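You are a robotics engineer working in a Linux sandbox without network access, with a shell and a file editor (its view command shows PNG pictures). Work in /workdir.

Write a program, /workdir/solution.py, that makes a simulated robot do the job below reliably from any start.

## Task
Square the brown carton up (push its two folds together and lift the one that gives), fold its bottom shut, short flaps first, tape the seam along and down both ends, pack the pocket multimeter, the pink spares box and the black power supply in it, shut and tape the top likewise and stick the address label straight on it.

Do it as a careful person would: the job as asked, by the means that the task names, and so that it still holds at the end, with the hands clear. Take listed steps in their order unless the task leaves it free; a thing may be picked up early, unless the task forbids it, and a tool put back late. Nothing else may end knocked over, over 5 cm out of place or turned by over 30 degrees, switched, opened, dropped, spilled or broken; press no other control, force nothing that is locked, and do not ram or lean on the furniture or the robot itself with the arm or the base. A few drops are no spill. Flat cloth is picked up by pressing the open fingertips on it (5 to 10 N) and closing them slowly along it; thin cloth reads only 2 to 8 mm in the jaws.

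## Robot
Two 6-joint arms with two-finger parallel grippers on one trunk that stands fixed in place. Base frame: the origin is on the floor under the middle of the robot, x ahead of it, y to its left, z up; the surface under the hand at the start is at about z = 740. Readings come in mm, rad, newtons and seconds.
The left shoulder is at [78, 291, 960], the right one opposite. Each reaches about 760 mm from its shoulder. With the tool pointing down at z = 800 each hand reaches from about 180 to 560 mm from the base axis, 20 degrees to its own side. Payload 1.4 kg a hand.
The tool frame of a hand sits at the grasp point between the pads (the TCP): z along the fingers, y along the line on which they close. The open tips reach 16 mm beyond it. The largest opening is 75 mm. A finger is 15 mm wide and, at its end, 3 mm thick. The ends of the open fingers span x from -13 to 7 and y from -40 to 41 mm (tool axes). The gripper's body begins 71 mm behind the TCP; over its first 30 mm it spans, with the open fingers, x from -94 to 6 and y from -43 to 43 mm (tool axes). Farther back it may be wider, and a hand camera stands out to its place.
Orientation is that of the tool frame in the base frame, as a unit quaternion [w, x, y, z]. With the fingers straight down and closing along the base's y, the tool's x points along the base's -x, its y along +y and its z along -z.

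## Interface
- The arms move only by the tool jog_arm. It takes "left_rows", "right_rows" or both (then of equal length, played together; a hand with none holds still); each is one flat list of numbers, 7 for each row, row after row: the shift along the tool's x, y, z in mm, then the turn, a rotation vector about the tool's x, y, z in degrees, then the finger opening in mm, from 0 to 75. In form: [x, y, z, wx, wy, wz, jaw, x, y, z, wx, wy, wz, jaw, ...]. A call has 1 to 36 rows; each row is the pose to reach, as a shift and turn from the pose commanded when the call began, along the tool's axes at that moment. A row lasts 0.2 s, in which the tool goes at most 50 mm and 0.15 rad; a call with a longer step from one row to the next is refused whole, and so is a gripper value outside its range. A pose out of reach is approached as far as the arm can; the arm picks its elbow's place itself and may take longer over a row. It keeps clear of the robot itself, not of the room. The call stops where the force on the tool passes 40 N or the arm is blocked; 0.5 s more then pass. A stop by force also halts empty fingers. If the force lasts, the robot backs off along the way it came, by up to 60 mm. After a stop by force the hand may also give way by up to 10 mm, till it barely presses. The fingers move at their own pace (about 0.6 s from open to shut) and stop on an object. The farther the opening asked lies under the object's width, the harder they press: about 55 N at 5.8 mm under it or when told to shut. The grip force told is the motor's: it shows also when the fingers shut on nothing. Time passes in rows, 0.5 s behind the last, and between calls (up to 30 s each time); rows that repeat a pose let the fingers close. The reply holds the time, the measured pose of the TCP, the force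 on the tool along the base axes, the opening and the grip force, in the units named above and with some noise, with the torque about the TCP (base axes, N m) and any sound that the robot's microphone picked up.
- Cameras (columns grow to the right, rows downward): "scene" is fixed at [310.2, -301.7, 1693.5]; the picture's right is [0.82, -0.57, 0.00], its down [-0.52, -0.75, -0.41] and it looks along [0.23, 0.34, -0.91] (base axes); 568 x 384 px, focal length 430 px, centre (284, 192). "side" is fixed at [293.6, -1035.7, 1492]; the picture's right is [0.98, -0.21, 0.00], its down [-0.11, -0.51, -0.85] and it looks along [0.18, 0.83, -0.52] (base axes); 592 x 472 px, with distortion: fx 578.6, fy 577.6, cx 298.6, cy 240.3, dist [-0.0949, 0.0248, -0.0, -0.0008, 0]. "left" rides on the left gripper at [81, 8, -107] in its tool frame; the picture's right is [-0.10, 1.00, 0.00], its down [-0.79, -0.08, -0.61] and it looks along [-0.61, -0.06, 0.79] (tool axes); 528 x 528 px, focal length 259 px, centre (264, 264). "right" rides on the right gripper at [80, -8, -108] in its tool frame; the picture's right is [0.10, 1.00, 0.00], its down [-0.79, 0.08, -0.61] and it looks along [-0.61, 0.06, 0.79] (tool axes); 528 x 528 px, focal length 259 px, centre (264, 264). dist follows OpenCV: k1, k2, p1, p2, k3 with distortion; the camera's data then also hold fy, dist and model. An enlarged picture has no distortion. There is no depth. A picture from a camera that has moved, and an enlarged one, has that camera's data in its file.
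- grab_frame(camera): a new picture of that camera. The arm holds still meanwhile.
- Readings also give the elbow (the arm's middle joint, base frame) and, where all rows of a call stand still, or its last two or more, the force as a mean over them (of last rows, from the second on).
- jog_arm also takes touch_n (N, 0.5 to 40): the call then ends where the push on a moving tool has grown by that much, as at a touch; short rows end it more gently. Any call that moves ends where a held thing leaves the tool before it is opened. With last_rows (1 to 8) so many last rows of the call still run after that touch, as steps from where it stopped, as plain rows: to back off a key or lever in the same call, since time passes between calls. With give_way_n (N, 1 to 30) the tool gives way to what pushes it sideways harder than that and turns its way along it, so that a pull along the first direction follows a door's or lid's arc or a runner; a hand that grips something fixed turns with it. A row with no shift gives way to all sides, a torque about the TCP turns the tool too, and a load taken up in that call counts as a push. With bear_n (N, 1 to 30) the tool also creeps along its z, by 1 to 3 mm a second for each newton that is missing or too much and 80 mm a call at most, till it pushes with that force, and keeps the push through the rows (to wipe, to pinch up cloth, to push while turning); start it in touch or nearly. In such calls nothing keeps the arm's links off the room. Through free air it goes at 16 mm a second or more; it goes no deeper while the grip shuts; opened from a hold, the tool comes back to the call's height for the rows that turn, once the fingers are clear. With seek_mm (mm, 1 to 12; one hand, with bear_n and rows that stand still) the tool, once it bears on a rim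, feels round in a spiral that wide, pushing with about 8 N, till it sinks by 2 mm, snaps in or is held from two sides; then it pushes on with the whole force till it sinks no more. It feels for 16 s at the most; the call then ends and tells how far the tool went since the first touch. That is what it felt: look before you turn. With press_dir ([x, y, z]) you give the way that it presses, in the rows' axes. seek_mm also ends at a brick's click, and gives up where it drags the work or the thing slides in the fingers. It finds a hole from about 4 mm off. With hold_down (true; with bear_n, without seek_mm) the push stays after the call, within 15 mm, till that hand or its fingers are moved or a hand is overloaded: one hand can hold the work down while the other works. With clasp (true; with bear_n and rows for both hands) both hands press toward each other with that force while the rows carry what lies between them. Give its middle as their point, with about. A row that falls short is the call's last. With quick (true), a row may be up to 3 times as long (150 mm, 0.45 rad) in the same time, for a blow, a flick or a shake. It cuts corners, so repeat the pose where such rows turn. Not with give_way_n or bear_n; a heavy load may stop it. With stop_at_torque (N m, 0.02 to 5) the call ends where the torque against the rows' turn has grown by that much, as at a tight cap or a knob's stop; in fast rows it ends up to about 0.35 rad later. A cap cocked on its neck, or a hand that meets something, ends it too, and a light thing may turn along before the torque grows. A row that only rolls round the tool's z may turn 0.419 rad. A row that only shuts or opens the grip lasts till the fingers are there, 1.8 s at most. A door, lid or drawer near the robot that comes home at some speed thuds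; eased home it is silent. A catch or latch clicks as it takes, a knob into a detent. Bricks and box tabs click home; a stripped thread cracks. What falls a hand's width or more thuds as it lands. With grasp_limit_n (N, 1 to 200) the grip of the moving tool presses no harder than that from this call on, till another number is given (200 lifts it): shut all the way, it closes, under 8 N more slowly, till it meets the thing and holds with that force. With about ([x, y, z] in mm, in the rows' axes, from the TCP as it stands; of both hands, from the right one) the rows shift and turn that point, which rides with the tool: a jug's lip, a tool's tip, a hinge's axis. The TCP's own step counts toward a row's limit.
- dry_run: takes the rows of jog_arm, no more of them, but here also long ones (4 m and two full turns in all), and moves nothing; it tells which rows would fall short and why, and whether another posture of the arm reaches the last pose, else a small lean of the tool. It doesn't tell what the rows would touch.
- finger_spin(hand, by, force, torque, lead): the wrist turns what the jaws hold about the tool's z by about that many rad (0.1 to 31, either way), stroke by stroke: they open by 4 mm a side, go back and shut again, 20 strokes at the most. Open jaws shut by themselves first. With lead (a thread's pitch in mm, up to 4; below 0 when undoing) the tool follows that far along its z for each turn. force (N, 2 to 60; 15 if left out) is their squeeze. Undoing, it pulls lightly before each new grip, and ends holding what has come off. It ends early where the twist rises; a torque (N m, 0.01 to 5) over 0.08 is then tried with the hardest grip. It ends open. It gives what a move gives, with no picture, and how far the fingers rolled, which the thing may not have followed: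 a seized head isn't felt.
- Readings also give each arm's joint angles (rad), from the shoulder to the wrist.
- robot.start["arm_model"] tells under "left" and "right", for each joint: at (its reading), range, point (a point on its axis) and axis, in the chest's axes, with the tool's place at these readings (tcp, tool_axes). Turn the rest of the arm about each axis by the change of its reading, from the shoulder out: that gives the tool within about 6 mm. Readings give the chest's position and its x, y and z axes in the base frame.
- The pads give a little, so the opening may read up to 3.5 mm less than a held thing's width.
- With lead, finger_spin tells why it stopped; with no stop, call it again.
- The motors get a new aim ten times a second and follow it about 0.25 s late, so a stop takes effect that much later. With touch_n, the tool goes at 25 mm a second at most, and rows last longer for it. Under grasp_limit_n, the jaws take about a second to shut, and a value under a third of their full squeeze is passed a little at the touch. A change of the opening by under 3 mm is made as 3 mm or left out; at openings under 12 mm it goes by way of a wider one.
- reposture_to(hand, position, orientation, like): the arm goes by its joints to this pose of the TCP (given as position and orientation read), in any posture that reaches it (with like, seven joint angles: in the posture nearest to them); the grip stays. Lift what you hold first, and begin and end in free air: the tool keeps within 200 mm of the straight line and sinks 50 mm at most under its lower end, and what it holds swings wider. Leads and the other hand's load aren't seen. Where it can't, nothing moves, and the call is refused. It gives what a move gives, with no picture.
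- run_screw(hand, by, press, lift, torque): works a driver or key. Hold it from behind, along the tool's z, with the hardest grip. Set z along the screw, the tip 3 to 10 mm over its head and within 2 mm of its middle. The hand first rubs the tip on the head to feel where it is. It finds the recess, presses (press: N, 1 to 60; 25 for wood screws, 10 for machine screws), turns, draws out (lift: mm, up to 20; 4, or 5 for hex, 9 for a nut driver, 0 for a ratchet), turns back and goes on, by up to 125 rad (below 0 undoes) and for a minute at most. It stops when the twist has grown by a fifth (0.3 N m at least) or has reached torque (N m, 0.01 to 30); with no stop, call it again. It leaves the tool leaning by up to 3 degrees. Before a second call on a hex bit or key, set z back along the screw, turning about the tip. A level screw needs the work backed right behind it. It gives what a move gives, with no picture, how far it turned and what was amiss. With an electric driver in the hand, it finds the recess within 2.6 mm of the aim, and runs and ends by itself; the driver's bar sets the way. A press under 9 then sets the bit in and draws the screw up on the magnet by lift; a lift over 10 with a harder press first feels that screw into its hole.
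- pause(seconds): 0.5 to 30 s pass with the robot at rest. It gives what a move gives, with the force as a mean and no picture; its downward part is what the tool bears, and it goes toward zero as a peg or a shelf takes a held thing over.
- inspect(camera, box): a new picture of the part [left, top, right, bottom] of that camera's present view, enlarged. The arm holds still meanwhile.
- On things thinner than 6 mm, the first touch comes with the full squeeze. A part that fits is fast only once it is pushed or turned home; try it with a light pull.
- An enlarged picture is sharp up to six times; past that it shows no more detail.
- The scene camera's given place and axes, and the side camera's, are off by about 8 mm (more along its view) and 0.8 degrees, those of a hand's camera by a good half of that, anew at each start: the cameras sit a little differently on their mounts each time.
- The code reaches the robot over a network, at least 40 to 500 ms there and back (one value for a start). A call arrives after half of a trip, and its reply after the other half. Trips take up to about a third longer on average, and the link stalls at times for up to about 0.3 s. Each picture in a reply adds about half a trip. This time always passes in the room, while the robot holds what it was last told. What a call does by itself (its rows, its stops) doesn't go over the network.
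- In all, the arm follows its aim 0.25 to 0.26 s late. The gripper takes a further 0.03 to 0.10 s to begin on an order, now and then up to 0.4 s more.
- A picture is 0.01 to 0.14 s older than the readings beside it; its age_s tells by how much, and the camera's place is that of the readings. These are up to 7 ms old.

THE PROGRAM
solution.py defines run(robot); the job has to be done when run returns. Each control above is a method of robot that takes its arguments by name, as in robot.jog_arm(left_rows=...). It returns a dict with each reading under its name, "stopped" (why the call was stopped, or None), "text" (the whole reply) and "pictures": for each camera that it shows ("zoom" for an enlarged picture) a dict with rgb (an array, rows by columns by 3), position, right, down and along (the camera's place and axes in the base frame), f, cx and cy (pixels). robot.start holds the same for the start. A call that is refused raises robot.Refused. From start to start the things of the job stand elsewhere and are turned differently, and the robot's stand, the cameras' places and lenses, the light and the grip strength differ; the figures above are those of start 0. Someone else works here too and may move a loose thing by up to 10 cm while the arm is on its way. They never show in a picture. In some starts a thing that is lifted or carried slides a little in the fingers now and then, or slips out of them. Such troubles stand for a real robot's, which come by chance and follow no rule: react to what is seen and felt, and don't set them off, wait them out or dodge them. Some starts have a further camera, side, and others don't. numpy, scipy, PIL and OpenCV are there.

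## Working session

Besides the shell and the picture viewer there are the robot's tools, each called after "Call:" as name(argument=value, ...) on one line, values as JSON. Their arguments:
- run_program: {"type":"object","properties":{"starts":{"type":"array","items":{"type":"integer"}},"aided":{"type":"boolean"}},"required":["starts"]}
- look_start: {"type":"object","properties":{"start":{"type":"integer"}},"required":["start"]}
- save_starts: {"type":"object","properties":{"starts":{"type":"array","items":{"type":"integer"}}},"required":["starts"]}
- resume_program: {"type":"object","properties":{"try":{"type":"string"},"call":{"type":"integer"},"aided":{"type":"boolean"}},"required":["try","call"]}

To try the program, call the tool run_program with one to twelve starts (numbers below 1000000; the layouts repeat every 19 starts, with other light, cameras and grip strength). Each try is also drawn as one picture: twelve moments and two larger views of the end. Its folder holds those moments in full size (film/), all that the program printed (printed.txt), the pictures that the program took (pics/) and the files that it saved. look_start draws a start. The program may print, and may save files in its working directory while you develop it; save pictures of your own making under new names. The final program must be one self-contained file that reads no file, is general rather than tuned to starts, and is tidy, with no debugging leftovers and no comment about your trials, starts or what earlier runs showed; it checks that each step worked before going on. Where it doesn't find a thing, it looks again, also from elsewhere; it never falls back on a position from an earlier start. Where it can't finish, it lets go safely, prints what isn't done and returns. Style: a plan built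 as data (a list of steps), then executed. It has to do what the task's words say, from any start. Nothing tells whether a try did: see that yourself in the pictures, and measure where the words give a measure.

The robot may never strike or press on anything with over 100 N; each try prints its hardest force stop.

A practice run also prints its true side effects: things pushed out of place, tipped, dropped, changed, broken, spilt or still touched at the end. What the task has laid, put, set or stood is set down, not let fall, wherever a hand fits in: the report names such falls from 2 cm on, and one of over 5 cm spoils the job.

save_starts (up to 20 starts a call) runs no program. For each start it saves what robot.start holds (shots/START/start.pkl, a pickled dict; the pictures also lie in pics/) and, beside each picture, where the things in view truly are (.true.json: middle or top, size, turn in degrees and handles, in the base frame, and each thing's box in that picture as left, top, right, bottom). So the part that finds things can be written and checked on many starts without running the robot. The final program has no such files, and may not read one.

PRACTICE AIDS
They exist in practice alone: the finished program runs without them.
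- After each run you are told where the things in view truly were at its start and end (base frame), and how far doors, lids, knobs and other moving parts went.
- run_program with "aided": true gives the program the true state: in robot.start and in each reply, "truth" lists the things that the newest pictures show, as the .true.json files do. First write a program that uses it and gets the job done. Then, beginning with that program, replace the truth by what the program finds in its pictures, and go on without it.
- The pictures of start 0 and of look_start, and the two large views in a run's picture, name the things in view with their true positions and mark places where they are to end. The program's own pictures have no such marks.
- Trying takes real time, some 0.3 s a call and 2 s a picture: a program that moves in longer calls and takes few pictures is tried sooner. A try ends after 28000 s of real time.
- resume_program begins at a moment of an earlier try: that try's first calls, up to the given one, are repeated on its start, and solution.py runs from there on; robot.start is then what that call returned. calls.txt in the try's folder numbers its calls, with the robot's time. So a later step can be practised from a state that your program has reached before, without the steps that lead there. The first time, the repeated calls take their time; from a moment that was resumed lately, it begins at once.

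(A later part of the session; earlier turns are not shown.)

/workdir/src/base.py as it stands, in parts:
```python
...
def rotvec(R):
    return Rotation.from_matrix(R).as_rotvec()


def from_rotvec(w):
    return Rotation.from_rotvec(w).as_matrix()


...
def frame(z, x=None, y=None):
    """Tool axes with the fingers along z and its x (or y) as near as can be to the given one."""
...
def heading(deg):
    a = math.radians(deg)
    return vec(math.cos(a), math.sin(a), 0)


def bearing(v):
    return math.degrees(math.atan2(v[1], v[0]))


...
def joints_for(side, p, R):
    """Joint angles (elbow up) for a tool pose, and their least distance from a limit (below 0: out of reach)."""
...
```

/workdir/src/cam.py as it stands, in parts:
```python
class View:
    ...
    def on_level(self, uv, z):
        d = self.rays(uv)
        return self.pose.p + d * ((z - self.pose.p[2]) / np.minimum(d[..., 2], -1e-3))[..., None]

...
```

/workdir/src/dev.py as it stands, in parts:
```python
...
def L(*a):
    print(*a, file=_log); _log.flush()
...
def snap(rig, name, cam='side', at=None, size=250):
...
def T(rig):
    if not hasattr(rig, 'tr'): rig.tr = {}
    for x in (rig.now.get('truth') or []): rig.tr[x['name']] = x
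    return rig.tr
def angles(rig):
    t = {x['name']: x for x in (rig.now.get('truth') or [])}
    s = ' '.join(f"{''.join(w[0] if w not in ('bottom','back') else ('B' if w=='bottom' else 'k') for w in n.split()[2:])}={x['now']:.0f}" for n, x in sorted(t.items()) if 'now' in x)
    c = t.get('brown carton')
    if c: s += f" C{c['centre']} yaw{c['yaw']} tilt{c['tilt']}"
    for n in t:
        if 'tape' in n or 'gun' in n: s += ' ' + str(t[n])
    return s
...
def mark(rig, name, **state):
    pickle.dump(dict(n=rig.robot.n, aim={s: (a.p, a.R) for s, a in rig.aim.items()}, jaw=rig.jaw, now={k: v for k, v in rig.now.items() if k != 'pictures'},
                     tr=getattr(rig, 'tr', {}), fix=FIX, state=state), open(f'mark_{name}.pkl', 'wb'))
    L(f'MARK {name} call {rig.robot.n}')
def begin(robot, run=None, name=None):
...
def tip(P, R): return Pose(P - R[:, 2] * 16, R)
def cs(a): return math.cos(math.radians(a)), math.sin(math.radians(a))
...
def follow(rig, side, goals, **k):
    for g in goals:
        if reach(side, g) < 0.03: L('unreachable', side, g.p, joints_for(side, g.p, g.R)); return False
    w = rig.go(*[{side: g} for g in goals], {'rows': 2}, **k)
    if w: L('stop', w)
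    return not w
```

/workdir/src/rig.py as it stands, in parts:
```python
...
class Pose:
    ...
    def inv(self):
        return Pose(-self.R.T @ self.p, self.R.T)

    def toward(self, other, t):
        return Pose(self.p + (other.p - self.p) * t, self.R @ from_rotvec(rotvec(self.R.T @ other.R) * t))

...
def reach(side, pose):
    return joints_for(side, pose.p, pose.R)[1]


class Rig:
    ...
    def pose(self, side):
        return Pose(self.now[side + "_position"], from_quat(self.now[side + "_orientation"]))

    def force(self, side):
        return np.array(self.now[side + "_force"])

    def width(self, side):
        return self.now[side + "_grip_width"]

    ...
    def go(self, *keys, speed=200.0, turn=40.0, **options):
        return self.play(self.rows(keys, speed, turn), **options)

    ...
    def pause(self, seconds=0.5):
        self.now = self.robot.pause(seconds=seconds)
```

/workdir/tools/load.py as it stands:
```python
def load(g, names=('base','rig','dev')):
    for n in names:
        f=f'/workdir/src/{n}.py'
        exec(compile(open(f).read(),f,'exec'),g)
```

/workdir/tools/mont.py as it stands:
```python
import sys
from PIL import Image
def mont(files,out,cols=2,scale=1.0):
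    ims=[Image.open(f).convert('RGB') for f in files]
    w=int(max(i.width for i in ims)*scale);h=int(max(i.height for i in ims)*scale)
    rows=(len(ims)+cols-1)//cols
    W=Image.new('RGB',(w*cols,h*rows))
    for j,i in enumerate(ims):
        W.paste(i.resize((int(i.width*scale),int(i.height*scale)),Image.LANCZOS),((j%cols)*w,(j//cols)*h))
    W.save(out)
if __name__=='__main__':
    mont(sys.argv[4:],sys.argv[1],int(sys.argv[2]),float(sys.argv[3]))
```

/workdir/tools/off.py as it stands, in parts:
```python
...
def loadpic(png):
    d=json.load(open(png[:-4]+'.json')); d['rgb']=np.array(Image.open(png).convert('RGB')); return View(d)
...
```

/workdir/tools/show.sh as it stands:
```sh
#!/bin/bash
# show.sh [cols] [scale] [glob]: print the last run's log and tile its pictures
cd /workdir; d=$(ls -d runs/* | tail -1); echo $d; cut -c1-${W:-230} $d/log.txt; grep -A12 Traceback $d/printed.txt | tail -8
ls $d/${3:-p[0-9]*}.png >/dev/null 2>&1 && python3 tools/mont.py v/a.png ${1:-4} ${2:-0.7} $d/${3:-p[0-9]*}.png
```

View /workdir/v/a.png

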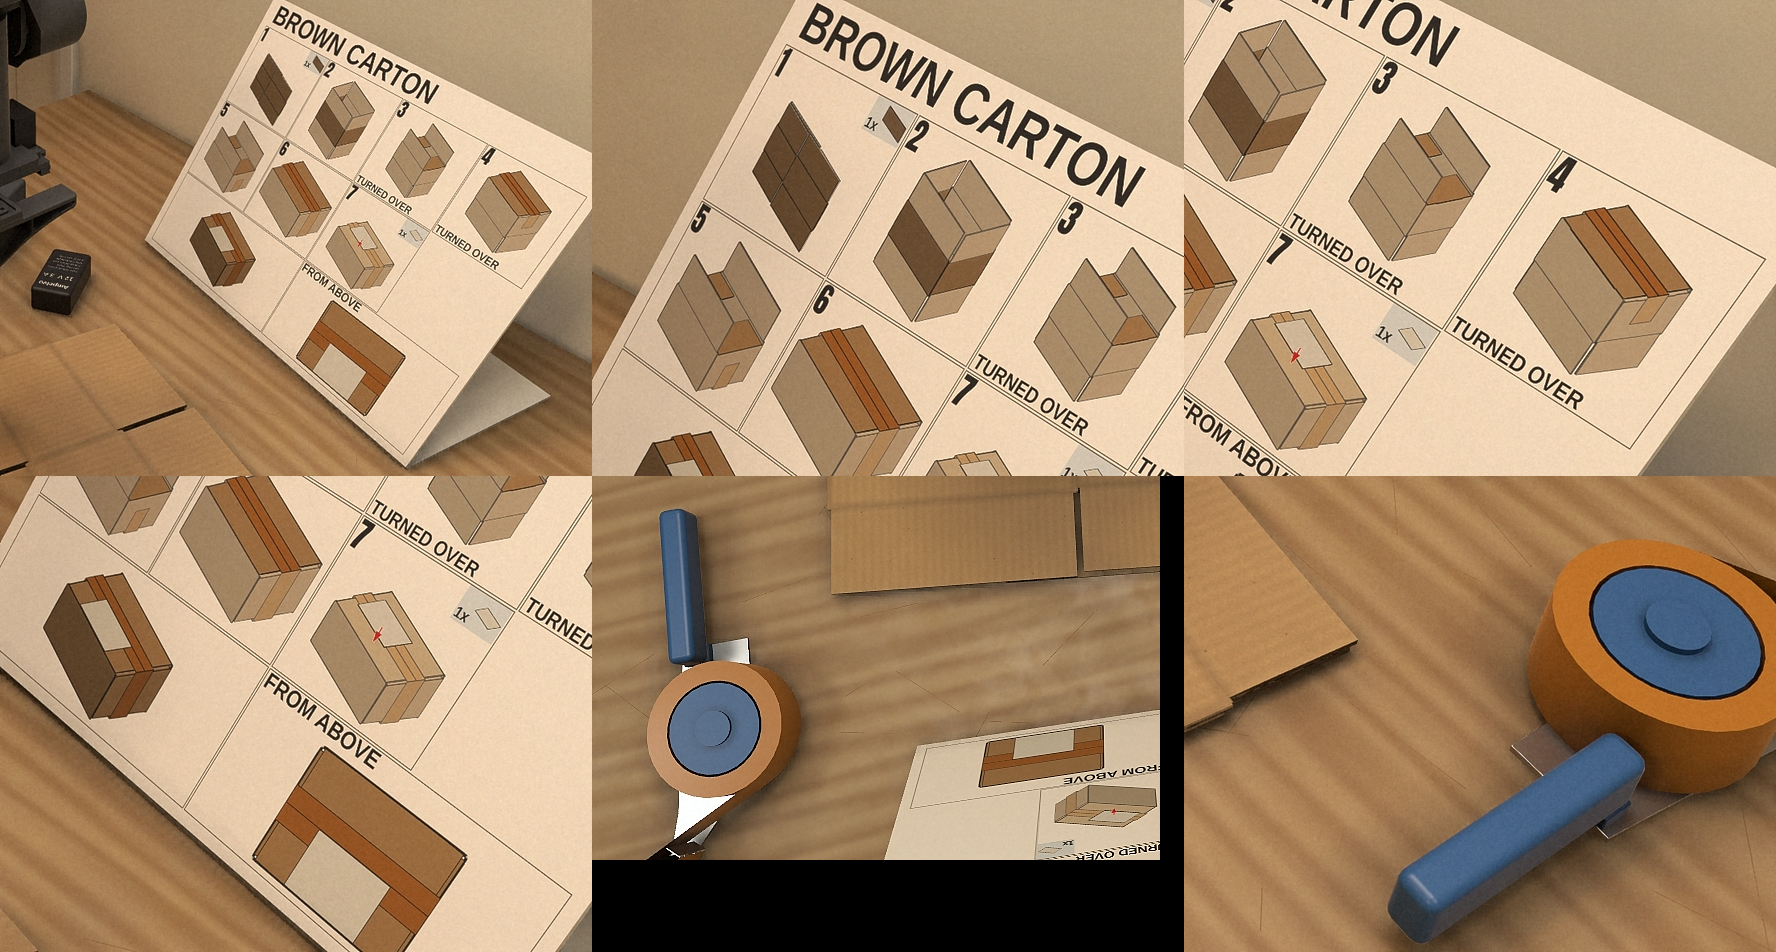

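```bash
cd /workdir; cat > tools/kin2.py <<'EOF'
exec(open('/workdir/tools/off.py').read())
ROLLER=vec(105,-61,0)
def grip(alpha,flip,gx=-85):
    s,c=math.sin(math.radians(alpha)),math.cos(math.radians(alpha))
    return Pose((gx,-25,0),frame((s,0,-c),x=vec(c,0,s)*flip))
def gun_at(roller,m,nu):
    a=np.cross(UP,m); x=rot(a,-nu)@(-UP); R=np.column_stack([x,np.cross(a,x),a])
    return Pose(roller-R@ROLLER,R)
from multiprocessing import Pool
def job(k):
    alpha,flip=k; res=[]
    for md in range(-180,180,15):
      m=heading(md)
      for cx in range(280,560,30):
        for cy in range(-330,150,30):
          worst=9
          for top in (916,840):
            c=vec(cx,cy,top)
            for s,h,nu in ((-125,-50,15),(125,-55,-55),(-125,0,15),(125,0,-55),(0,12,-20)):
              worst=min(worst,reach('right',gun_at(c+m*s+UP*h,m,nu)@grip(alpha,flip)))
              if worst<0: break
            if worst<0: break
          res.append((round(worst,2),md,cx,cy))
    return k,res
if __name__=='__main__':
  with Pool() as P:
    for k,res in P.map(job,[(a,f) for f in (1,-1) for a in (-30,-15,0,20,40,60)]):
      res.sort(reverse=True); print('alpha,flip',k)
      seen=set()
      for r in res:
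        if r[1] not in seen and r[0]>0.05: seen.add(r[1]); print('  ',r, sum(1 for q in res if q[1]==r[1] and q[0]>0.05),end='')
      print()
EOF
nproc; time python3 tools/kin2.py
```

```text
2
alpha,flip (-30, 1)
   (np.float64(0.08), 135, 550, 120) 1
alpha,flip (-15, 1)
   (np.float64(0.41), 135, 550, 120) 16   (np.float64(0.2), 120, 550, 90) 13   (np.float64(0.12), 150, 520, 120) 3
alpha,flip (0, 1)
   (np.float64(0.68), 135, 520, 120) 76   (np.float64(0.62), 120, 550, 30) 95   (np.float64(0.48), 105, 550, -150) 82   (np.float64(0.44), 90, 550, -270) 62   (np.float64(0.4), 150, 280, 120) 37   (np.float64(0.37), 75, 550, -330) 37   (np.float64(0.26), 60, 520, -330) 8   (np.float64(0.17), 165, 280, 120) 8
alpha,flip (20, 1)
   (np.float64(0.67), 120, 520, -180) 111   (np.float64(0.66), 150, 400, 30) 63   (np.float64(0.65), 105, 550, -270) 83   (np.float64(0.64), 165, 280, 120) 27   (np.float64(0.64), 135, 460, -60) 103   (np.float64(0.55), 90, 550, -330) 49   (np.float64(0.35), 75, 520, -330) 20   (np.float64(0.13), -180, 280, 0) 3
alpha,flip (40, 1)
   (np.float64(0.37), 150, 310, 30) 15   (np.float64(0.37), 120, 430, -150) 17   (np.float64(0.37), 105, 460, -240) 18   (0.37, 90, 490, -330) 5   (np.float64(0.36), 135, 370, -60) 15
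alpha,flip (60, 1)

alpha,flip (-30, -1)

alpha,flip (-15, -1)

alpha,flip (0, -1)

alpha,flip (20, -1)

alpha,flip (40, -1)

alpha,flip (60, -1)

real	0m5.386s
user	0m9.419s
sys	0m0.085s
```

View /workdir/v/all_scene0.png

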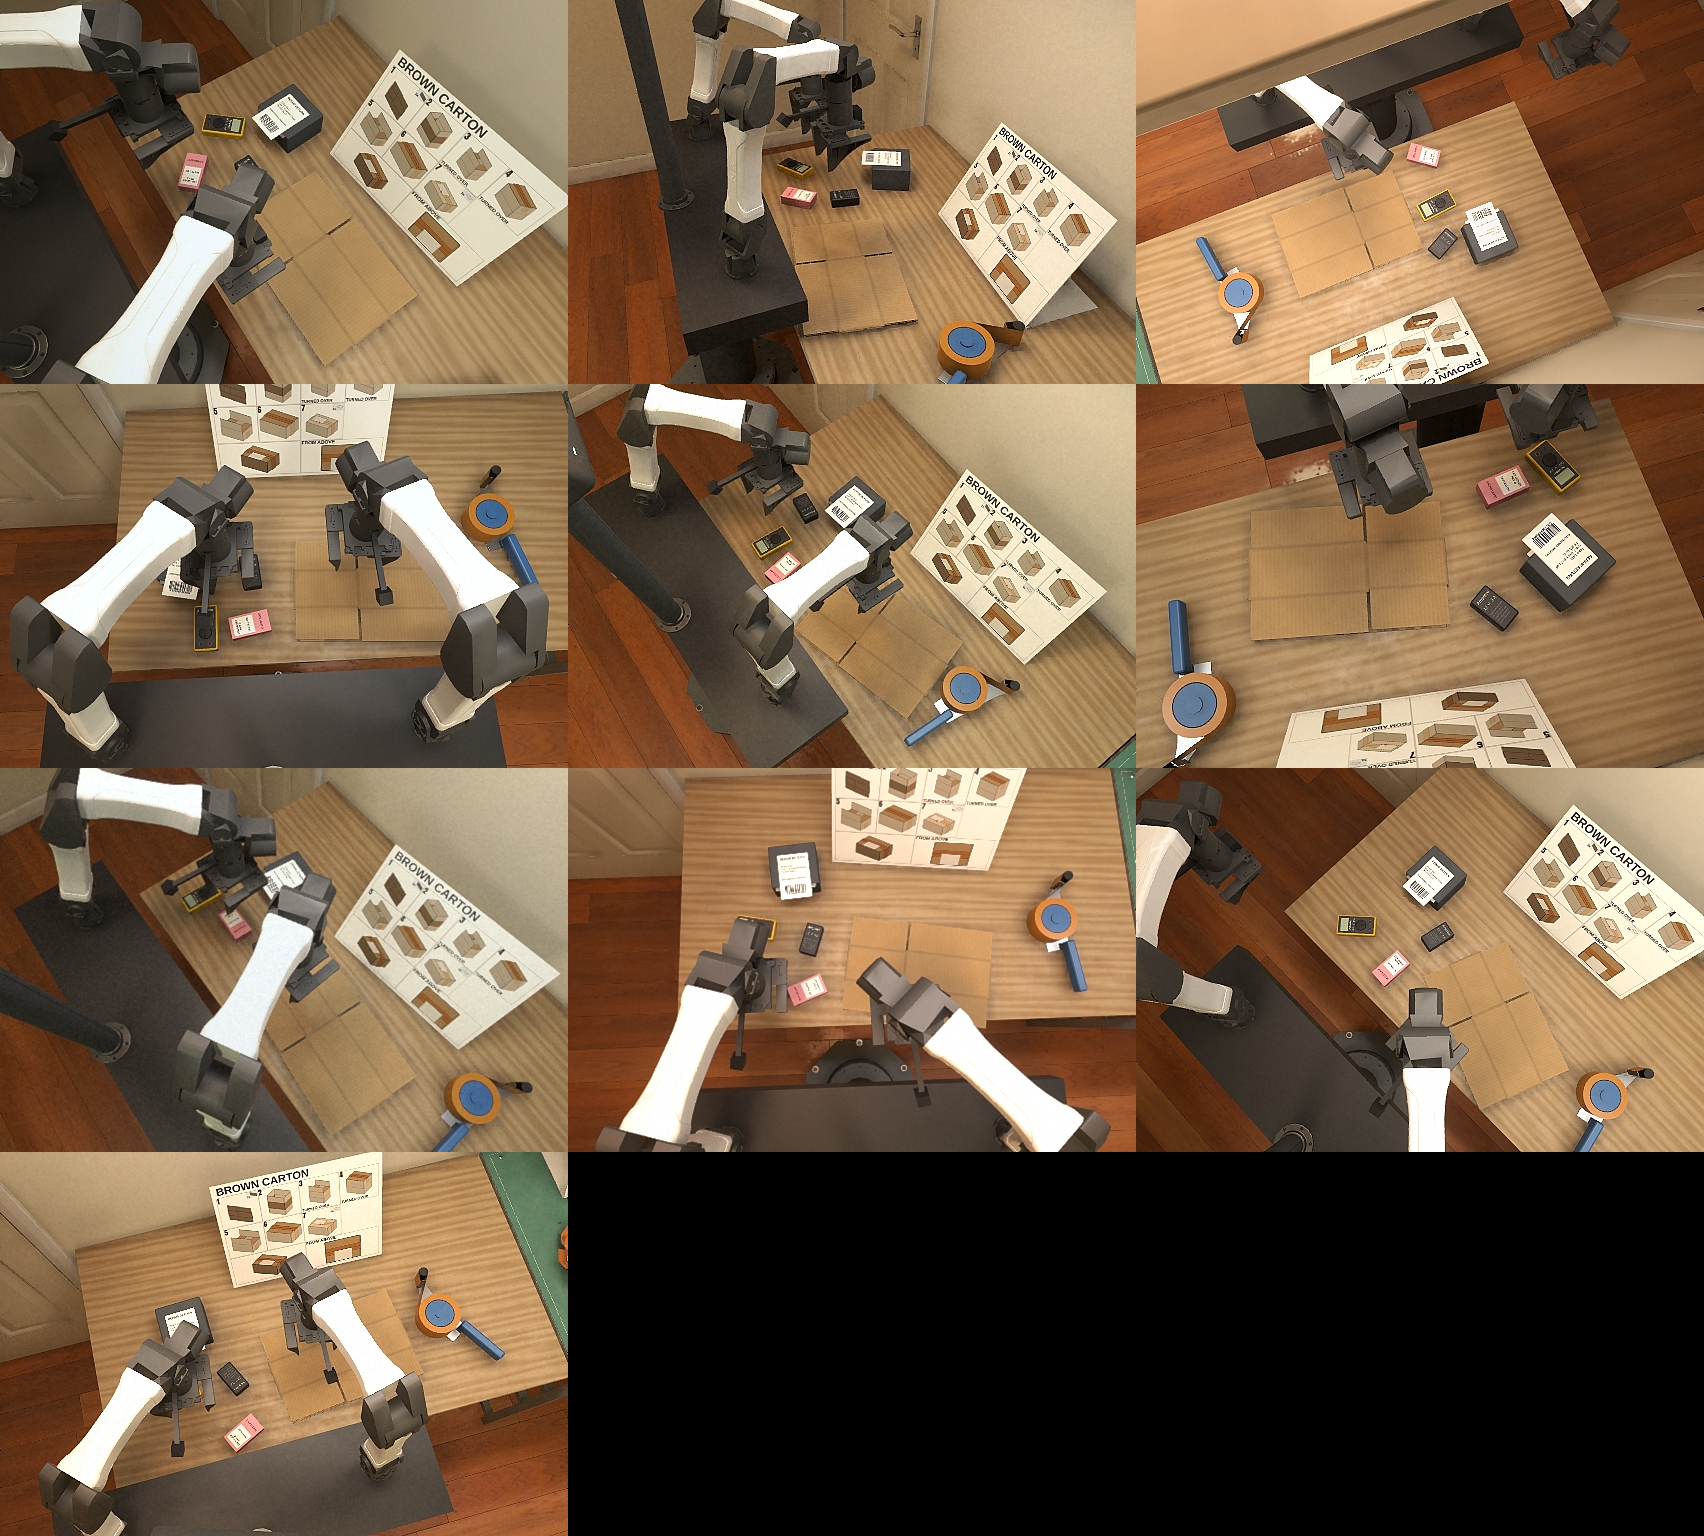

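```bash
cd /workdir; cat > tools/gun2.py <<'EOF'
exec(open('/workdir/tools/kin2.py').read().split('from multiprocessing')[0])
def blobs(v):
    im=v.soft
    m=((im[...,2]>im[...,0]+8)&(im[...,2]>im[...,1]+3)).astype(np.uint8)
    n,lab,stt,cen=cv2.connectedComponentsWithStats(m); out=[]
    for i in np.argsort(-stt[1:,4])[:8]+1:
        ys,xs=np.nonzero(lab==i)
        if len(xs)<60: continue
        P=v.on_level(np.c_[xs,ys],795.)
        if P[:,1].mean()>-300 or not 200<P[:,0].mean()<800: continue
        ev,E=np.linalg.eigh(np.cov(P[:,:2].T)); out.append((np.sqrt(ev),P.mean(0),E[:,1],stt[i]))
    return out
for s in range(19):
    tr={x['name']:x for x in json.load(open(f'shots/{s}/pics/000_side.true.json'))['things']}
    for cam in ('scene','side'):
        tr.update({x['name']:x for x in json.load(open(f'shots/{s}/pics/000_{cam}.true.json'))['things']})
    line=f"{s} C{tr['brown carton']['centre'][:2]} {tr['brown carton']['yaw']} F{tr['address label']['centre'][:2]} {tr['address label']['yaw']}"
    for cam in ('scene','side'):
        v=loadpic(f'shots/{s}/pics/000_{cam}.png'); B=blobs(v)
        hub=[b for b in B if 13<b[0][0]<21 and b[0][1]<22]; han=[b for b in B if b[0][1]>22 and b[0][0]<14]
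        if hub and han:
            h=hub[0][1]; d=vec(*han[0][2],0); d*=np.sign(d@(h-han[0][1])); g=Pose((h[0],h[1],770),rot(UP,bearing(d)))
            line+=f"\n    {cam} hub {h[:2]} nose {bearing(d):.0f} room "+' '.join(f"{reach('right',g@grip(a,1)):.2f}" for a in (0,10,20,30))+f" roll {np.degrees(joints_for('right',(g@grip(0,1)).p,(g@grip(0,1)).R)[0][5]):.0f}"
        elif hub: line+=f"\n    {cam} hub {hub[0][1][:2]}"
    print(line)
EOF
python3 tools/gun2.py
```

```text
Traceback (most recent call last):
  File "/workdir/tools/gun2.py", line 17, in <module>
    line=f"{s} C{tr['brown carton']['centre'][:2]} {tr['brown carton']['yaw']} F{tr['address label']['centre'][:2]} {tr['address label']['yaw']}"
                 ~~^^^^^^^^^^^^^^^^
KeyError: 'brown carton'
```

```bash
cd /workdir; sed -i "s/C{tr\['brown carton'\]\['centre'\]\[:2\]} {tr\['brown carton'\]\['yaw'\]} F{tr\['address label'\]\['centre'\]\[:2\]} {tr\['address label'\]\['yaw'\]}/C{tr['brown carton inside']['top'][:2]} {tr['brown carton inside']['yaw']} F{tr.get('address label',{}).get('centre')} {tr.get('address label',{}).get('yaw')}/" tools/gun2.py; python3 tools/gun2.py
```

```text
0 C[474.0, -66.0] -89.0 F[629.0, 182.0, 815.0] -87.0
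    side hub [ 533.4 -534.5]
1 C[280.0, -194.0] -101.0 F[542.0, 63.0, 815.0] -115.0
    scene hub [ 441.1 -612.4]
    side hub [ 439.6 -598.9] nose 27 room 0.33 0.38 0.44 0.49 roll 99
2 C[438.0, -155.0] -90.0 F[615.0, 130.0, 815.0] -90.0
    scene hub [ 549.5 -573.9] nose 11 room -0.17 -0.13 -0.11 -0.10 roll 128
    side hub [ 538.6 -556.9] nose 11 room -0.19 -0.15 -0.12 -0.11 roll 129
3 C[318.0, -170.0] -93.0 F[397.0, 182.0, 815.0] -101.0
    scene hub [ 524.3 -543.6] nose 15 room -0.10 -0.05 -0.02 -0.00 roll 123
    side hub [ 509.2 -554.5] nose 14 room -0.08 -0.03 0.00 0.02 roll 122
4 C[285.0, -253.0] -75.0 F[492.0, 10.0, 815.0] -82.0
    scene hub [ 425.4 -545.2] nose -4 room -0.32 -0.26 -0.23 -0.21 roll 136
    side hub [ 422.4 -538.3] nose -5 room -0.34 -0.28 -0.25 -0.22 roll 137
5 C[371.0, -258.0] -102.0 F[488.0, 32.0, 815.0] -64.0
    scene hub [ 570.7 -653.4] nose -6 room -0.43 -0.40 -0.39 -0.40 roll 143
    side hub [ 568.1 -638.7] nose -5 room -0.43 -0.40 -0.39 -0.39 roll 142
6 C[325.0, -197.0] -95.0 F[519.0, 126.0, 815.0] -96.0
    scene hub [ 517.1 -564.9] nose 1 room -0.34 -0.30 -0.28 -0.27 roll 137
    side hub [ 529.8 -571.2] nose 4 room -0.29 -0.25 -0.23 -0.22 roll 135
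7 C[397.0, -66.0] -99.0 F[668.0, 159.0, 815.0] -85.0
    scene hub [ 555.6 -481.5] nose 9 room -0.38 -0.34 -0.32 -0.32 roll 140
    side hub [ 544.4 -511.6]
8 C[468.0, -59.0] -112.0 F[615.0, 230.0, 815.0] -90.0
    scene hub [ 517.1 -455.1] nose 10 room -0.37 -0.33 -0.30 -0.29 roll 139
    side hub [ 541.1 -450.3] nose 10 room -0.40 -0.36 -0.33 -0.33 roll 141
9 C[307.0, -241.0] -84.0 F[498.0, 63.0, 815.0] -88.0
    scene hub [ 372.  -576.7] nose 33 room 0.52 0.59 0.66 0.69 roll 88
    side hub [ 379.1 -574.6]
10 C[389.0, -154.0] -79.0 F[557.0, 225.0, 815.0] -106.0
    scene hub [ 497.5 -464.3]
    side hub [ 502.  -459.1] nose 35 room 0.16 0.22 0.27 0.31 roll 109
11 C[240.0, -203.0] -56.0 F[339.0, 60.0, 815.0] -84.0
    scene hub [ 476.3 -620.9]
    side hub [ 463.  -590.1] nose -1 room -0.26 -0.21 -0.18 -0.17 roll 133
12 C[478.0, -192.0] -90.0 F[637.0, 93.0, 815.0] -100.0
    scene hub [ 638.2 -506.6] nose 8 room -0.45 -0.42 -0.41 -0.42 roll 144
    side hub [ 651.7 -520.9] nose 3 room -0.53 -0.51 -0.50 -0.51 roll 148
13 C[393.0, -137.0] -100.0 F[708.0, 63.0, 815.0] -95.0
    scene hub [ 519.7 -501.8]
    side hub [ 513.8 -484.1] nose 15 room -0.20 -0.15 -0.12 -0.10 roll 130
14 C[388.0, -236.0] -85.0 F[544.0, 130.0, 815.0] -96.0
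    scene hub [ 615.7 -604.8] nose 30 room -1.13 -0.91 -0.73 -0.60 roll 109
    side hub [ 585.8 -606.3]
15 C[474.0, -219.0] -61.0 F[662.0, 105.0, 815.0] -103.0
    scene hub [ 598.7 -545.4] nose 16 room -0.17 -0.14 -0.11 -0.11 roll 128
16 C[332.0, -247.0] -73.0 F[602.0, 72.0, 815.0] -71.0
    scene hub [ 494.4 -622.9] nose -5 room -0.34 -0.30 -0.28 -0.27 roll 137
    side hub [ 497.5 -620. ]
17 C[458.0, -192.0] -78.0 F[666.0, 100.0, 815.0] -53.0
    scene hub [ 605.1 -553.9]
    side hub [ 600.7 -539.9]
18 C[374.0, -186.0] -73.0 F[527.0, 135.0, 815.0] -85.0
    scene hub [ 416.4 -529.2] nose 11 room -0.03 0.03 0.09 0.13 roll 120
    side hub [ 427.4 -539.9]
```

```bash
cd /workdir; cat >> src/dev.py <<'EOF'
ROLLER=vec(105,-61,0)
def gun_grip(alpha,flip,gx=-85,gz=0):
    c,s=cs(alpha)
    return Pose((gx,-25,gz),frame((s,0,-c),x=vec(c,0,s)*flip))
def gun_at(roller,m,nu):
    a=np.cross(UP,m); x=rot(a,-nu)@(-UP); R=np.column_stack([x,np.cross(a,x),a])
    return Pose(roller-R@ROLLER,R)
def path_room(side,poses):
    return min(reach(side,a.toward(b,t)) for a,b in zip(poses,poses[1:]) for t in np.linspace(0,1,8))
EOF
cat > /tmp/t.py <<'EOF'
exec(open('/workdir/tools/off.py').read()); os.chdir('/tmp'); load(globals(),('dev',))
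G=gun_grip(10,1)
for md in (90,105,120,135,150):
  for s in ((400,-380),(420,-340),(400,-300)):
    m=heading(md); p=vec(*s,765)
    print(md,s,[round(float(reach('right',gun_at(p+m*d,m,nu)@G)),2) for d,nu in ((0,-20),(80,-20),(160,-20),(160,50))])
g=Pose((440,-605,770),rot(UP,27))
a=g@G+UP*150; b=gun_at(vec(400,-380,830),heading(135),-20)@G
for t in np.linspace(0,1,6):
    q=a.toward(b,t); print(q.p,np.degrees(joints_for('right',q.p,q.R)[0]),(q@G.inv())@ROLLER)
EOF
python3 /tmp/t.py
```

```text
90 (400, -380) [0.14, 0.16, 0.29, -0.2]
90 (420, -340) [0.2, 0.27, 0.44, -0.26]
90 (400, -300) [0.16, 0.29, 0.51, -0.46]
105 (400, -380) [0.15, 0.05, 0.06, 0.09]
105 (420, -340) [0.17, 0.12, 0.19, -0.02]
105 (400, -300) [0.11, 0.12, 0.24, -0.2]
120 (400, -380) [0.24, 0.04, -0.04, 0.18]
120 (420, -340) [0.23, 0.06, 0.01, 0.3]
120 (400, -300) [0.13, 0.02, 0.03, 0.12]
135 (400, -380) [0.2, 0.2, 0.03, 0.09]
135 (420, -340) [0.36, 0.11, -0.02, 0.09]
135 (400, -300) [0.23, 0.03, -0.04, 0.14]
150 (400, -380) [-0.57, -0.79, -1.05, -0.39]
150 (420, -340) [0.13, 0.13, -0.08, -0.15]
150 (400, -300) [0.17, 0.18, 0.09, 0.11]
[ 375.6 -665.9  920. ] [-57.7  48.7  51.4  79.   80.   95.4] [ 561.2 -611.7  920. ]
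[ 376.1 -604.3  940.2] [-54.8  49.9  47.   99.2  73.9 119.2] [ 567.4 -616.6  914.7]
[ 376.6 -542.7  960.3] [-52.7  45.1  56.5 108.4  61.1 140.4] [ 545.3 -605.7  890. ]
[ 377.  -481.1  980.5] [-50.6  35.4  75.4 108.8  43.8 160.8] [ 501.3 -564.8  858.3]
[ 377.5 -419.5 1000.7] [ -46.9   21.    97.3   99.    23.4 -170.9] [ 447.8 -488.2  834.1]
[ 378.  -358.  1020.9] [-38.5 -15.6 136.7  12.8  13.6 -63.3] [ 400. -380.  830.]
```

```bash
cd /workdir; cat >> src/rig.py <<'EOF'


def pose_for(side, q):
    """The tool's pose at these joint angles."""
    s = 1.0 if side == "left" else -1.0
    r, n = heading(math.degrees(-s * q[0])), heading(math.degrees(-s * q[0]) + 90)
    fore, pitch, yaw = q[1] + q[2] - FORE_BEND, q[1] + q[2] + q[3], s * (q[4] - math.pi / 2)
    link = r * math.sin(pitch) + UP * math.cos(pitch)
    w = (vec(60, 300 * s, 960) + r * (20 + UPPER * math.sin(q[1]) + FORE * math.sin(fore))
         + UP * (UPPER * math.cos(q[1]) + FORE * math.cos(fore)) + link * WRIST)
    z = link * math.cos(yaw) + n * math.sin(yaw)
    x = from_rotvec(-s * q[5] * z) @ np.cross(n, link)
    return Pose(w + z * HAND + x * CRANK, frame(z, x=x))


def by_joints(side, a, b, n=8):
    """Poses from a to b along a straight line in the joints."""
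    qa, qb = joints_for(side, a.p, a.R)[0], joints_for(side, b.p, b.R)[0]
    return [pose_for(side, qa + (qb - qa) * k / n) for k in range(1, n)] + [b]
EOF
cat > /tmp/t.py <<'EOF'
exec(open('/workdir/tools/off.py').read()); os.chdir('/tmp'); load(globals(),('dev',))
G=gun_grip(10,1)
g=Pose((440,-605,770),rot(UP,27))
a=g@G+UP*170; b=gun_at(vec(420,-340,860),heading(95),-20)@G
print(pose_for('right',joints_for('right',b.p,b.R)[0]).p,b.p)
for q in by_joints('right',a,b):
    print(q.p,np.degrees(joints_for('right',q.p,q.R)[0]),(q@G.inv())@ROLLER)
EOF
python3 /tmp/t.py
cat > solution.py <<'EOF'
import sys; sys.path.insert(0,'/workdir/tools')
from load import load; load(globals())
def tq(rig,tag):
    rig.pause(0.5); L(tag,'F',rig.force('right'),'T',[round(x,2) for x in rig.now['right_wrist_torque']],'w',rig.width('right'),'ff',rig.now['right_finger_force'],'e',rig.pose('right').p-rig.aim['right'].p,rig.now.get('sound',''))
def run(robot):
    rig,S=begin(robot); tr=T(rig)
    ci=tr['brown carton inside']; u=heading(ci['yaw']); t=heading(ci['yaw']+90)
    c=vec(*ci['top'])+t*42; c[2]=TABLE
    G=gun_grip(10,1,-88,-4); g=Pose((440,-603,770),rot(UP,27)); h=g@G
    rig.go({'left':Pose((280,250,980),rig.aim['left'].R),'left_jaw':0})
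    follow(rig,'right',by_joints('right',rig.aim['right'],h+UP*130))
    tq(rig,'empty')
    follow(rig,'right',[h+UP*60]); snap(rig,'pre','right')
    follow(rig,'right',[h],speed=60); snap(rig,'at','right'); snap(rig,'at','side',h.p,180)
    rig.grip('right',0); tq(rig,'grip'); snap(rig,'grip','right')
    follow(rig,'right',[h+UP*130],speed=80); tq(rig,'lift'); snap(rig,'lift','right'); snap(rig,'lift','side',h.p+UP*130,250)
    m=heading(95); p=vec(430,-340,860)
    b=gun_at(p,m,-20)@G
    follow(rig,'right',[h+UP*170]+by_joints('right',h+UP*170,b)); tq(rig,'upright')
    snap(rig,'up','right'); snap(rig,'up','side',p+UP*70,250); snap(rig,'up','scene',p+UP*70,250)
    L([x['name'] for x in rig.now['truth']])
    mark(rig,'up',c=c,u=u,t=t)
EOF
```

```text
[ 417.3 -309.  1050.9] [ 417.3 -309.  1050.9]
[ 415.  -623.   962.7] [-50.4  39.4  58.2  71.6  81.2  80.9] [ 568.1 -504.8  960.5]
[ 443.1 -574.4  982. ] [-43.2  29.2  71.   59.   82.3  66.4] [ 545.6 -411.9  959.9]
[ 460.2 -523.8  998.1] [-35.9  19.   83.8  46.4  83.4  51.9] [ 506.  -344.5  942.1]
[ 467.4 -474.  1011.4] [-28.6   8.8  96.7  33.8  84.5  37.5] [ 463.6 -306.9  914.2]
[ 466.  -426.6 1022.9] [-21.3  -1.4 109.5  21.2  85.6  23. ] [ 430.  -296.2  884.7]
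[ 456.8 -382.8 1033.1] [-14.  -11.6 122.4   8.6  86.8   8.5] [ 412.1 -304.6  862. ]
[ 440.5 -343.4 1042.5] [ -6.8 -21.8 135.2  -4.   87.9  -6. ] [ 410.4 -322.2  852.7]
[ 417.3 -309.  1050.9] [  0.5 -32.  148.  -16.6  89.  -20.4] [ 420. -340.  860.]
```

Call:
run_program(starts=[1], aided=true)

```text
start 1: the program ran to its end; ended at 28 s after 20 calls; force stops 0; side effects: ship gun is still touched; picture: runs/012_start1/film.png
truly, at the start (base frame, mm): brown carton middle [321.0, -202.0, 742.0], turned -101.0 degrees; pocket multimeter middle [311.0, 192.0, 754.0], turned -145.0 degrees; brown carton inside top [280.0, -194.0, 818.0], turned -101.0 degrees; pink spares box middle [278.0, 38.0, 754.0], turned -130.0 degrees; black power supply middle [399.0, -10.0, 755.0], turned 79.0 degrees; address label middle [542.0, 63.0, 815.0], turned -115.0 degrees; brown carton left wall middle [328.0, -167.0, 748.0], turned to 2.0 degrees (shut 90.0, open 0.0); brown carton left bottom flap middle [247.0, -152.0, 748.0], turned to 0.0 degrees (shut 90.0, open 0.0); brown carton front bottom flap middle [237.0, -185.0, 742.0], turned to 0.0 degrees (shut 90.0, open 0.0); brown carton left top flap middle [409.0, -183.0, 748.0], turned to 0.0 degrees (shut 90.0, open 0.0); brown carton front top flap middle [406.0, -218.0, 742.0], turned to 0.0 degrees (shut 90.0, open 0.0); brown carton back wall middle [293.0, -349.0, 751.0], turned to 178.0 degrees (shut 90.0, open 0.0); brown carton back bottom flap middle [208.0, -333.0, 751.0], turned to 0.0 degrees (shut 90.0, open 0.0); label feeder middle [566.0, 52.0, 777.0], turned -115.0 degrees; brown carton back top flap middle [378.0, -365.0, 751.0], turned to 0.0 degrees (shut 90.0, open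 0.0); brown carton right wall middle [286.0, -384.0, 744.0], turned to 2.0 degrees (shut 90.0, open 0.0)
truly, at the end (base frame, mm): brown carton middle [321.0, -202.0, 742.0], turned -101.0 degrees; pocket multimeter middle [311.0, 192.0, 754.0], turned -145.0 degrees; brown carton inside top [280.0, -194.0, 818.0], turned -101.0 degrees; pink spares box middle [278.0, 38.0, 754.0], turned -130.0 degrees; black power supply middle [399.0, -10.0, 755.0], turned 79.0 degrees; address label middle [542.0, 63.0, 815.0], turned -115.0 degrees; blue tape gun middle [417.0, -342.0, 990.0], turned -95.0 degrees; brown carton back top flap middle [378.0, -365.0, 751.0], turned to 0.0 degrees (shut 90.0, open 0.0); brown carton front top flap middle [406.0, -218.0, 742.0], turned to 0.0 degrees (shut 90.0, open 0.0); brown carton right top flap middle [367.0, -399.0, 744.0], turned to -0.0 degrees (shut 90.0, open 0.0); brown carton left top flap middle [409.0, -183.0, 748.0], turned to 0.0 degrees (shut 90.0, open 0.0); brown carton back wall middle [293.0, -349.0, 751.0], turned to 178.0 degrees (shut 90.0, open 0.0); brown carton right wall middle [286.0, -384.0, 744.0], turned to 2.0 degrees (shut 90.0, open 0.0); brown carton left wall middle [328.0, -167.0, 748.0], turned to 2.0 degrees (shut 90.0, open 0.0); carton leaflet middle [707.0, -370.0, 873.0], turned -93.0 degrees; brown carton back bottom flap middle [208.0, -333.0, 751.0], turned to 0.0 degrees (shut 90.0, open 0.0)
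truly, parts that move: brown carton left wall turns from 90 (shut) to 0 (open) degrees: 2 at the start, 2 to 2 on the way, 2 at the end; brown carton left bottom flap turns from 90 (shut) to 0 (open) degrees: 0 at the start, 0 to 0 on the way, 0 at the end; brown carton front bottom flap turns from 90 (shut) to 0 (open) degrees: 0 at the start, 0 to 0 on the way, 0 at the end; brown carton left top flap turns from 90 (shut) to 0 (open) degrees: 0 at the start, 0 to 0 on the way, 0 at the end; brown carton front top flap turns from 90 (shut) to 0 (open) degrees: 0 at the start, 0 to 0 on the way, 0 at the end; brown carton back wall turns from 90 (shut) to 0 (open) degrees: 178 at the start, 178 to 178 on the way, 178 at the end; brown carton back bottom flap turns from 90 (shut) to 0 (open) degrees: 0 at the start, 0 to 0 on the way, 0 at the end; brown carton back top flap turns from 90 (shut) to 0 (open) degrees: 0 at the start, 0 to 0 on the way, 0 at the end
```

```bash
cd /workdir; tools/show.sh 3 0.9
```

```text
runs/012_start1
empty F [-1.4  2.8 -0.1] T [-0.01, 0.03, 0.02] w 74.9 ff 0.1 e [-0.9  1.9 -1. ] 
grip F [-0.9 -1.6  0.3] T [0.09, 0.11, -0.04] w 21.8 ff 58.0 e [-0.2 -0.5  0.8] 
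lift F [-0.3  0.  -6. ] T [-0.19, 0.23, 0.01] w 21.8 ff 57.8 e [-4.1 -3.  -5.8] 
upright F [ 2.  -0.2 -3.7] T [0.23, 0.0, 0.05] w 21.8 ff 58.1 e [ -4.7   1.8 -18.9] 
['brown carton', 'pocket multimeter', 'brown carton inside', 'pink spares box', 'black power supply', 'address label', 'blue tape gun', 'brown carton back top flap', 'brown carton front top flap', 'brown carton right top flap', 'b
MARK up call 20
```

View /workdir/v/a.png

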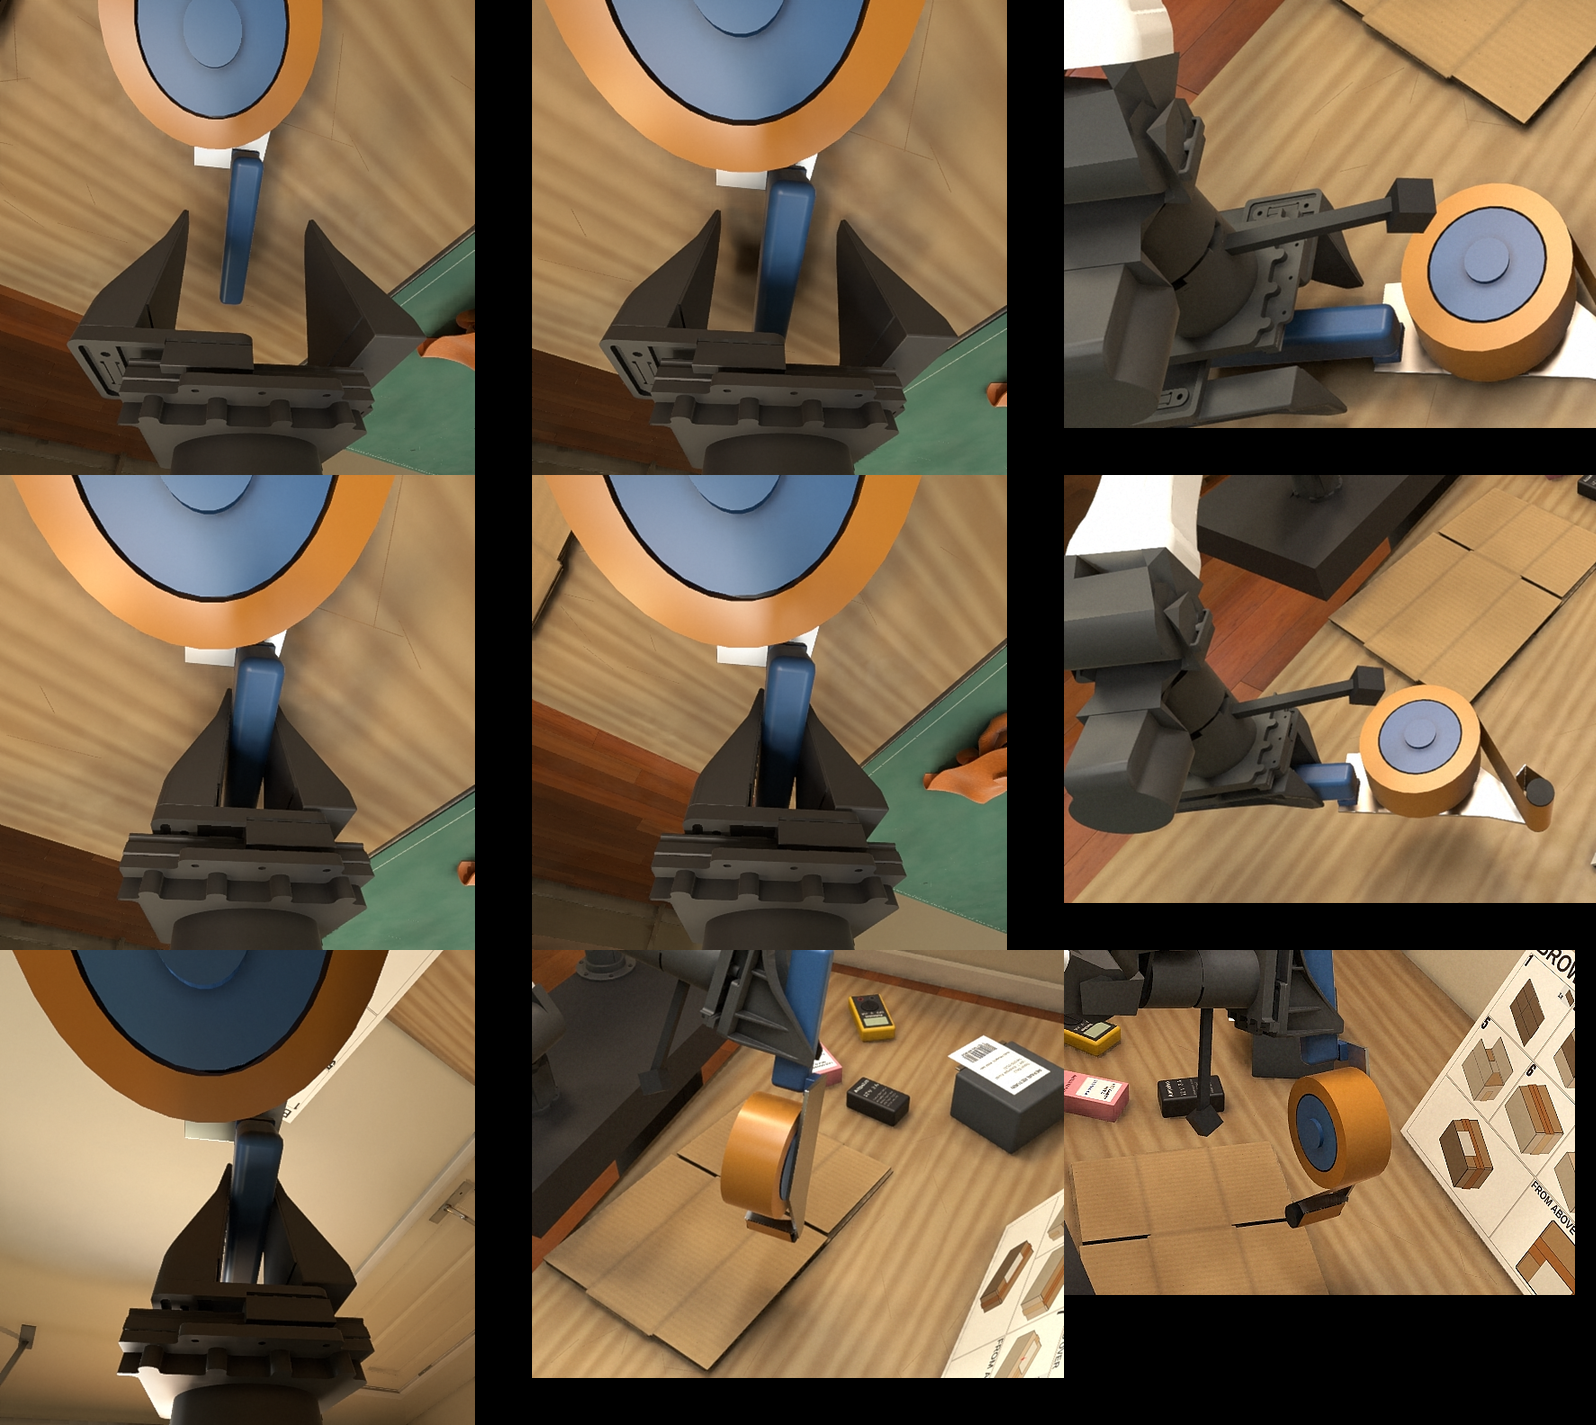

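```bash
cd /workdir; cat >> src/dev.py <<'EOF'
def tq(rig,tag,side='right',why=None):
    txt=rig.now['text']; snd=rig.now.get('sound','')
    rig.pause(0.5); g=T(rig).get('blue tape gun',{})
    L(tag,'F',rig.force(side),'T',[round(x,2) for x in rig.now[side+'_wrist_torque']],'w',rig.width(side),'e',rig.pose(side).p-rig.aim[side].p,'er',np.degrees(rotvec(rig.pose(side).R@rig.aim[side].R.T)),snd,(why or '')[:80])
EOF
cat > solution.py <<'EOF'
import sys; sys.path.insert(0,'/workdir/tools')
from load import load; load(globals())
def run(robot):
    rig,S=begin(robot,'012','up'); tr=T(rig); c,u,t=S['c'],S['u'],S['t']
    L(tr['blue tape gun'])
    G=gun_grip(10,1,-88,-4); m=heading(90)
    R=frame(vec(0,-.4,-1),x=(-1,0,0)); P=c-u*85+t*60
    follow(rig,'left',[tip(P+UP*100,R),tip(P+UP*25,R)])
    w=rig.go({'left':tip(P-UP*2,R),'rows':3},speed=40); tq(rig,'left','left',w)
    p=vec(395,-400,751+12)
    def at(d,h,nu): return gun_at(p+m*d+UP*h,m,nu)@G
    follow(rig,'right',[at(0,50,-20)]); tq(rig,'over')
    for h in (30,20,12,4,-4):
        w=rig.go({'right':at(0,h,-20)},speed=40); tq(rig,f'h{h}',why=w)
    snap(rig,'touch','side',p+UP*20,110); snap(rig,'touch','scene',p+UP*20,110)
    mark(rig,'touch',**S)
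    for d in (15,30,50,80,110):
        w=rig.go({'right':at(d,-4,-20)},speed=40); tq(rig,f'd{d}',why=w)
    L(rig.now['text'])
    snap(rig,'roll','side',p+m*60+UP*20,130); snap(rig,'roll','scene',p+m*60+UP*20,130)
    mark(rig,'rolled',**S)
    for h in (20,50):
        w=rig.go({'right':at(110+h/2,h,-20)},speed=40); tq(rig,f'h{h}',why=w)
    snap(rig,'lift','side',p+m*90+UP*20,130); snap(rig,'lift','scene',p+m*90+UP*20,130)
    mark(rig,'lifted',**S)
    L([x for x in rig.now['truth'] if 'tape' in x['name']])
EOF
```

```text
(no output)
```

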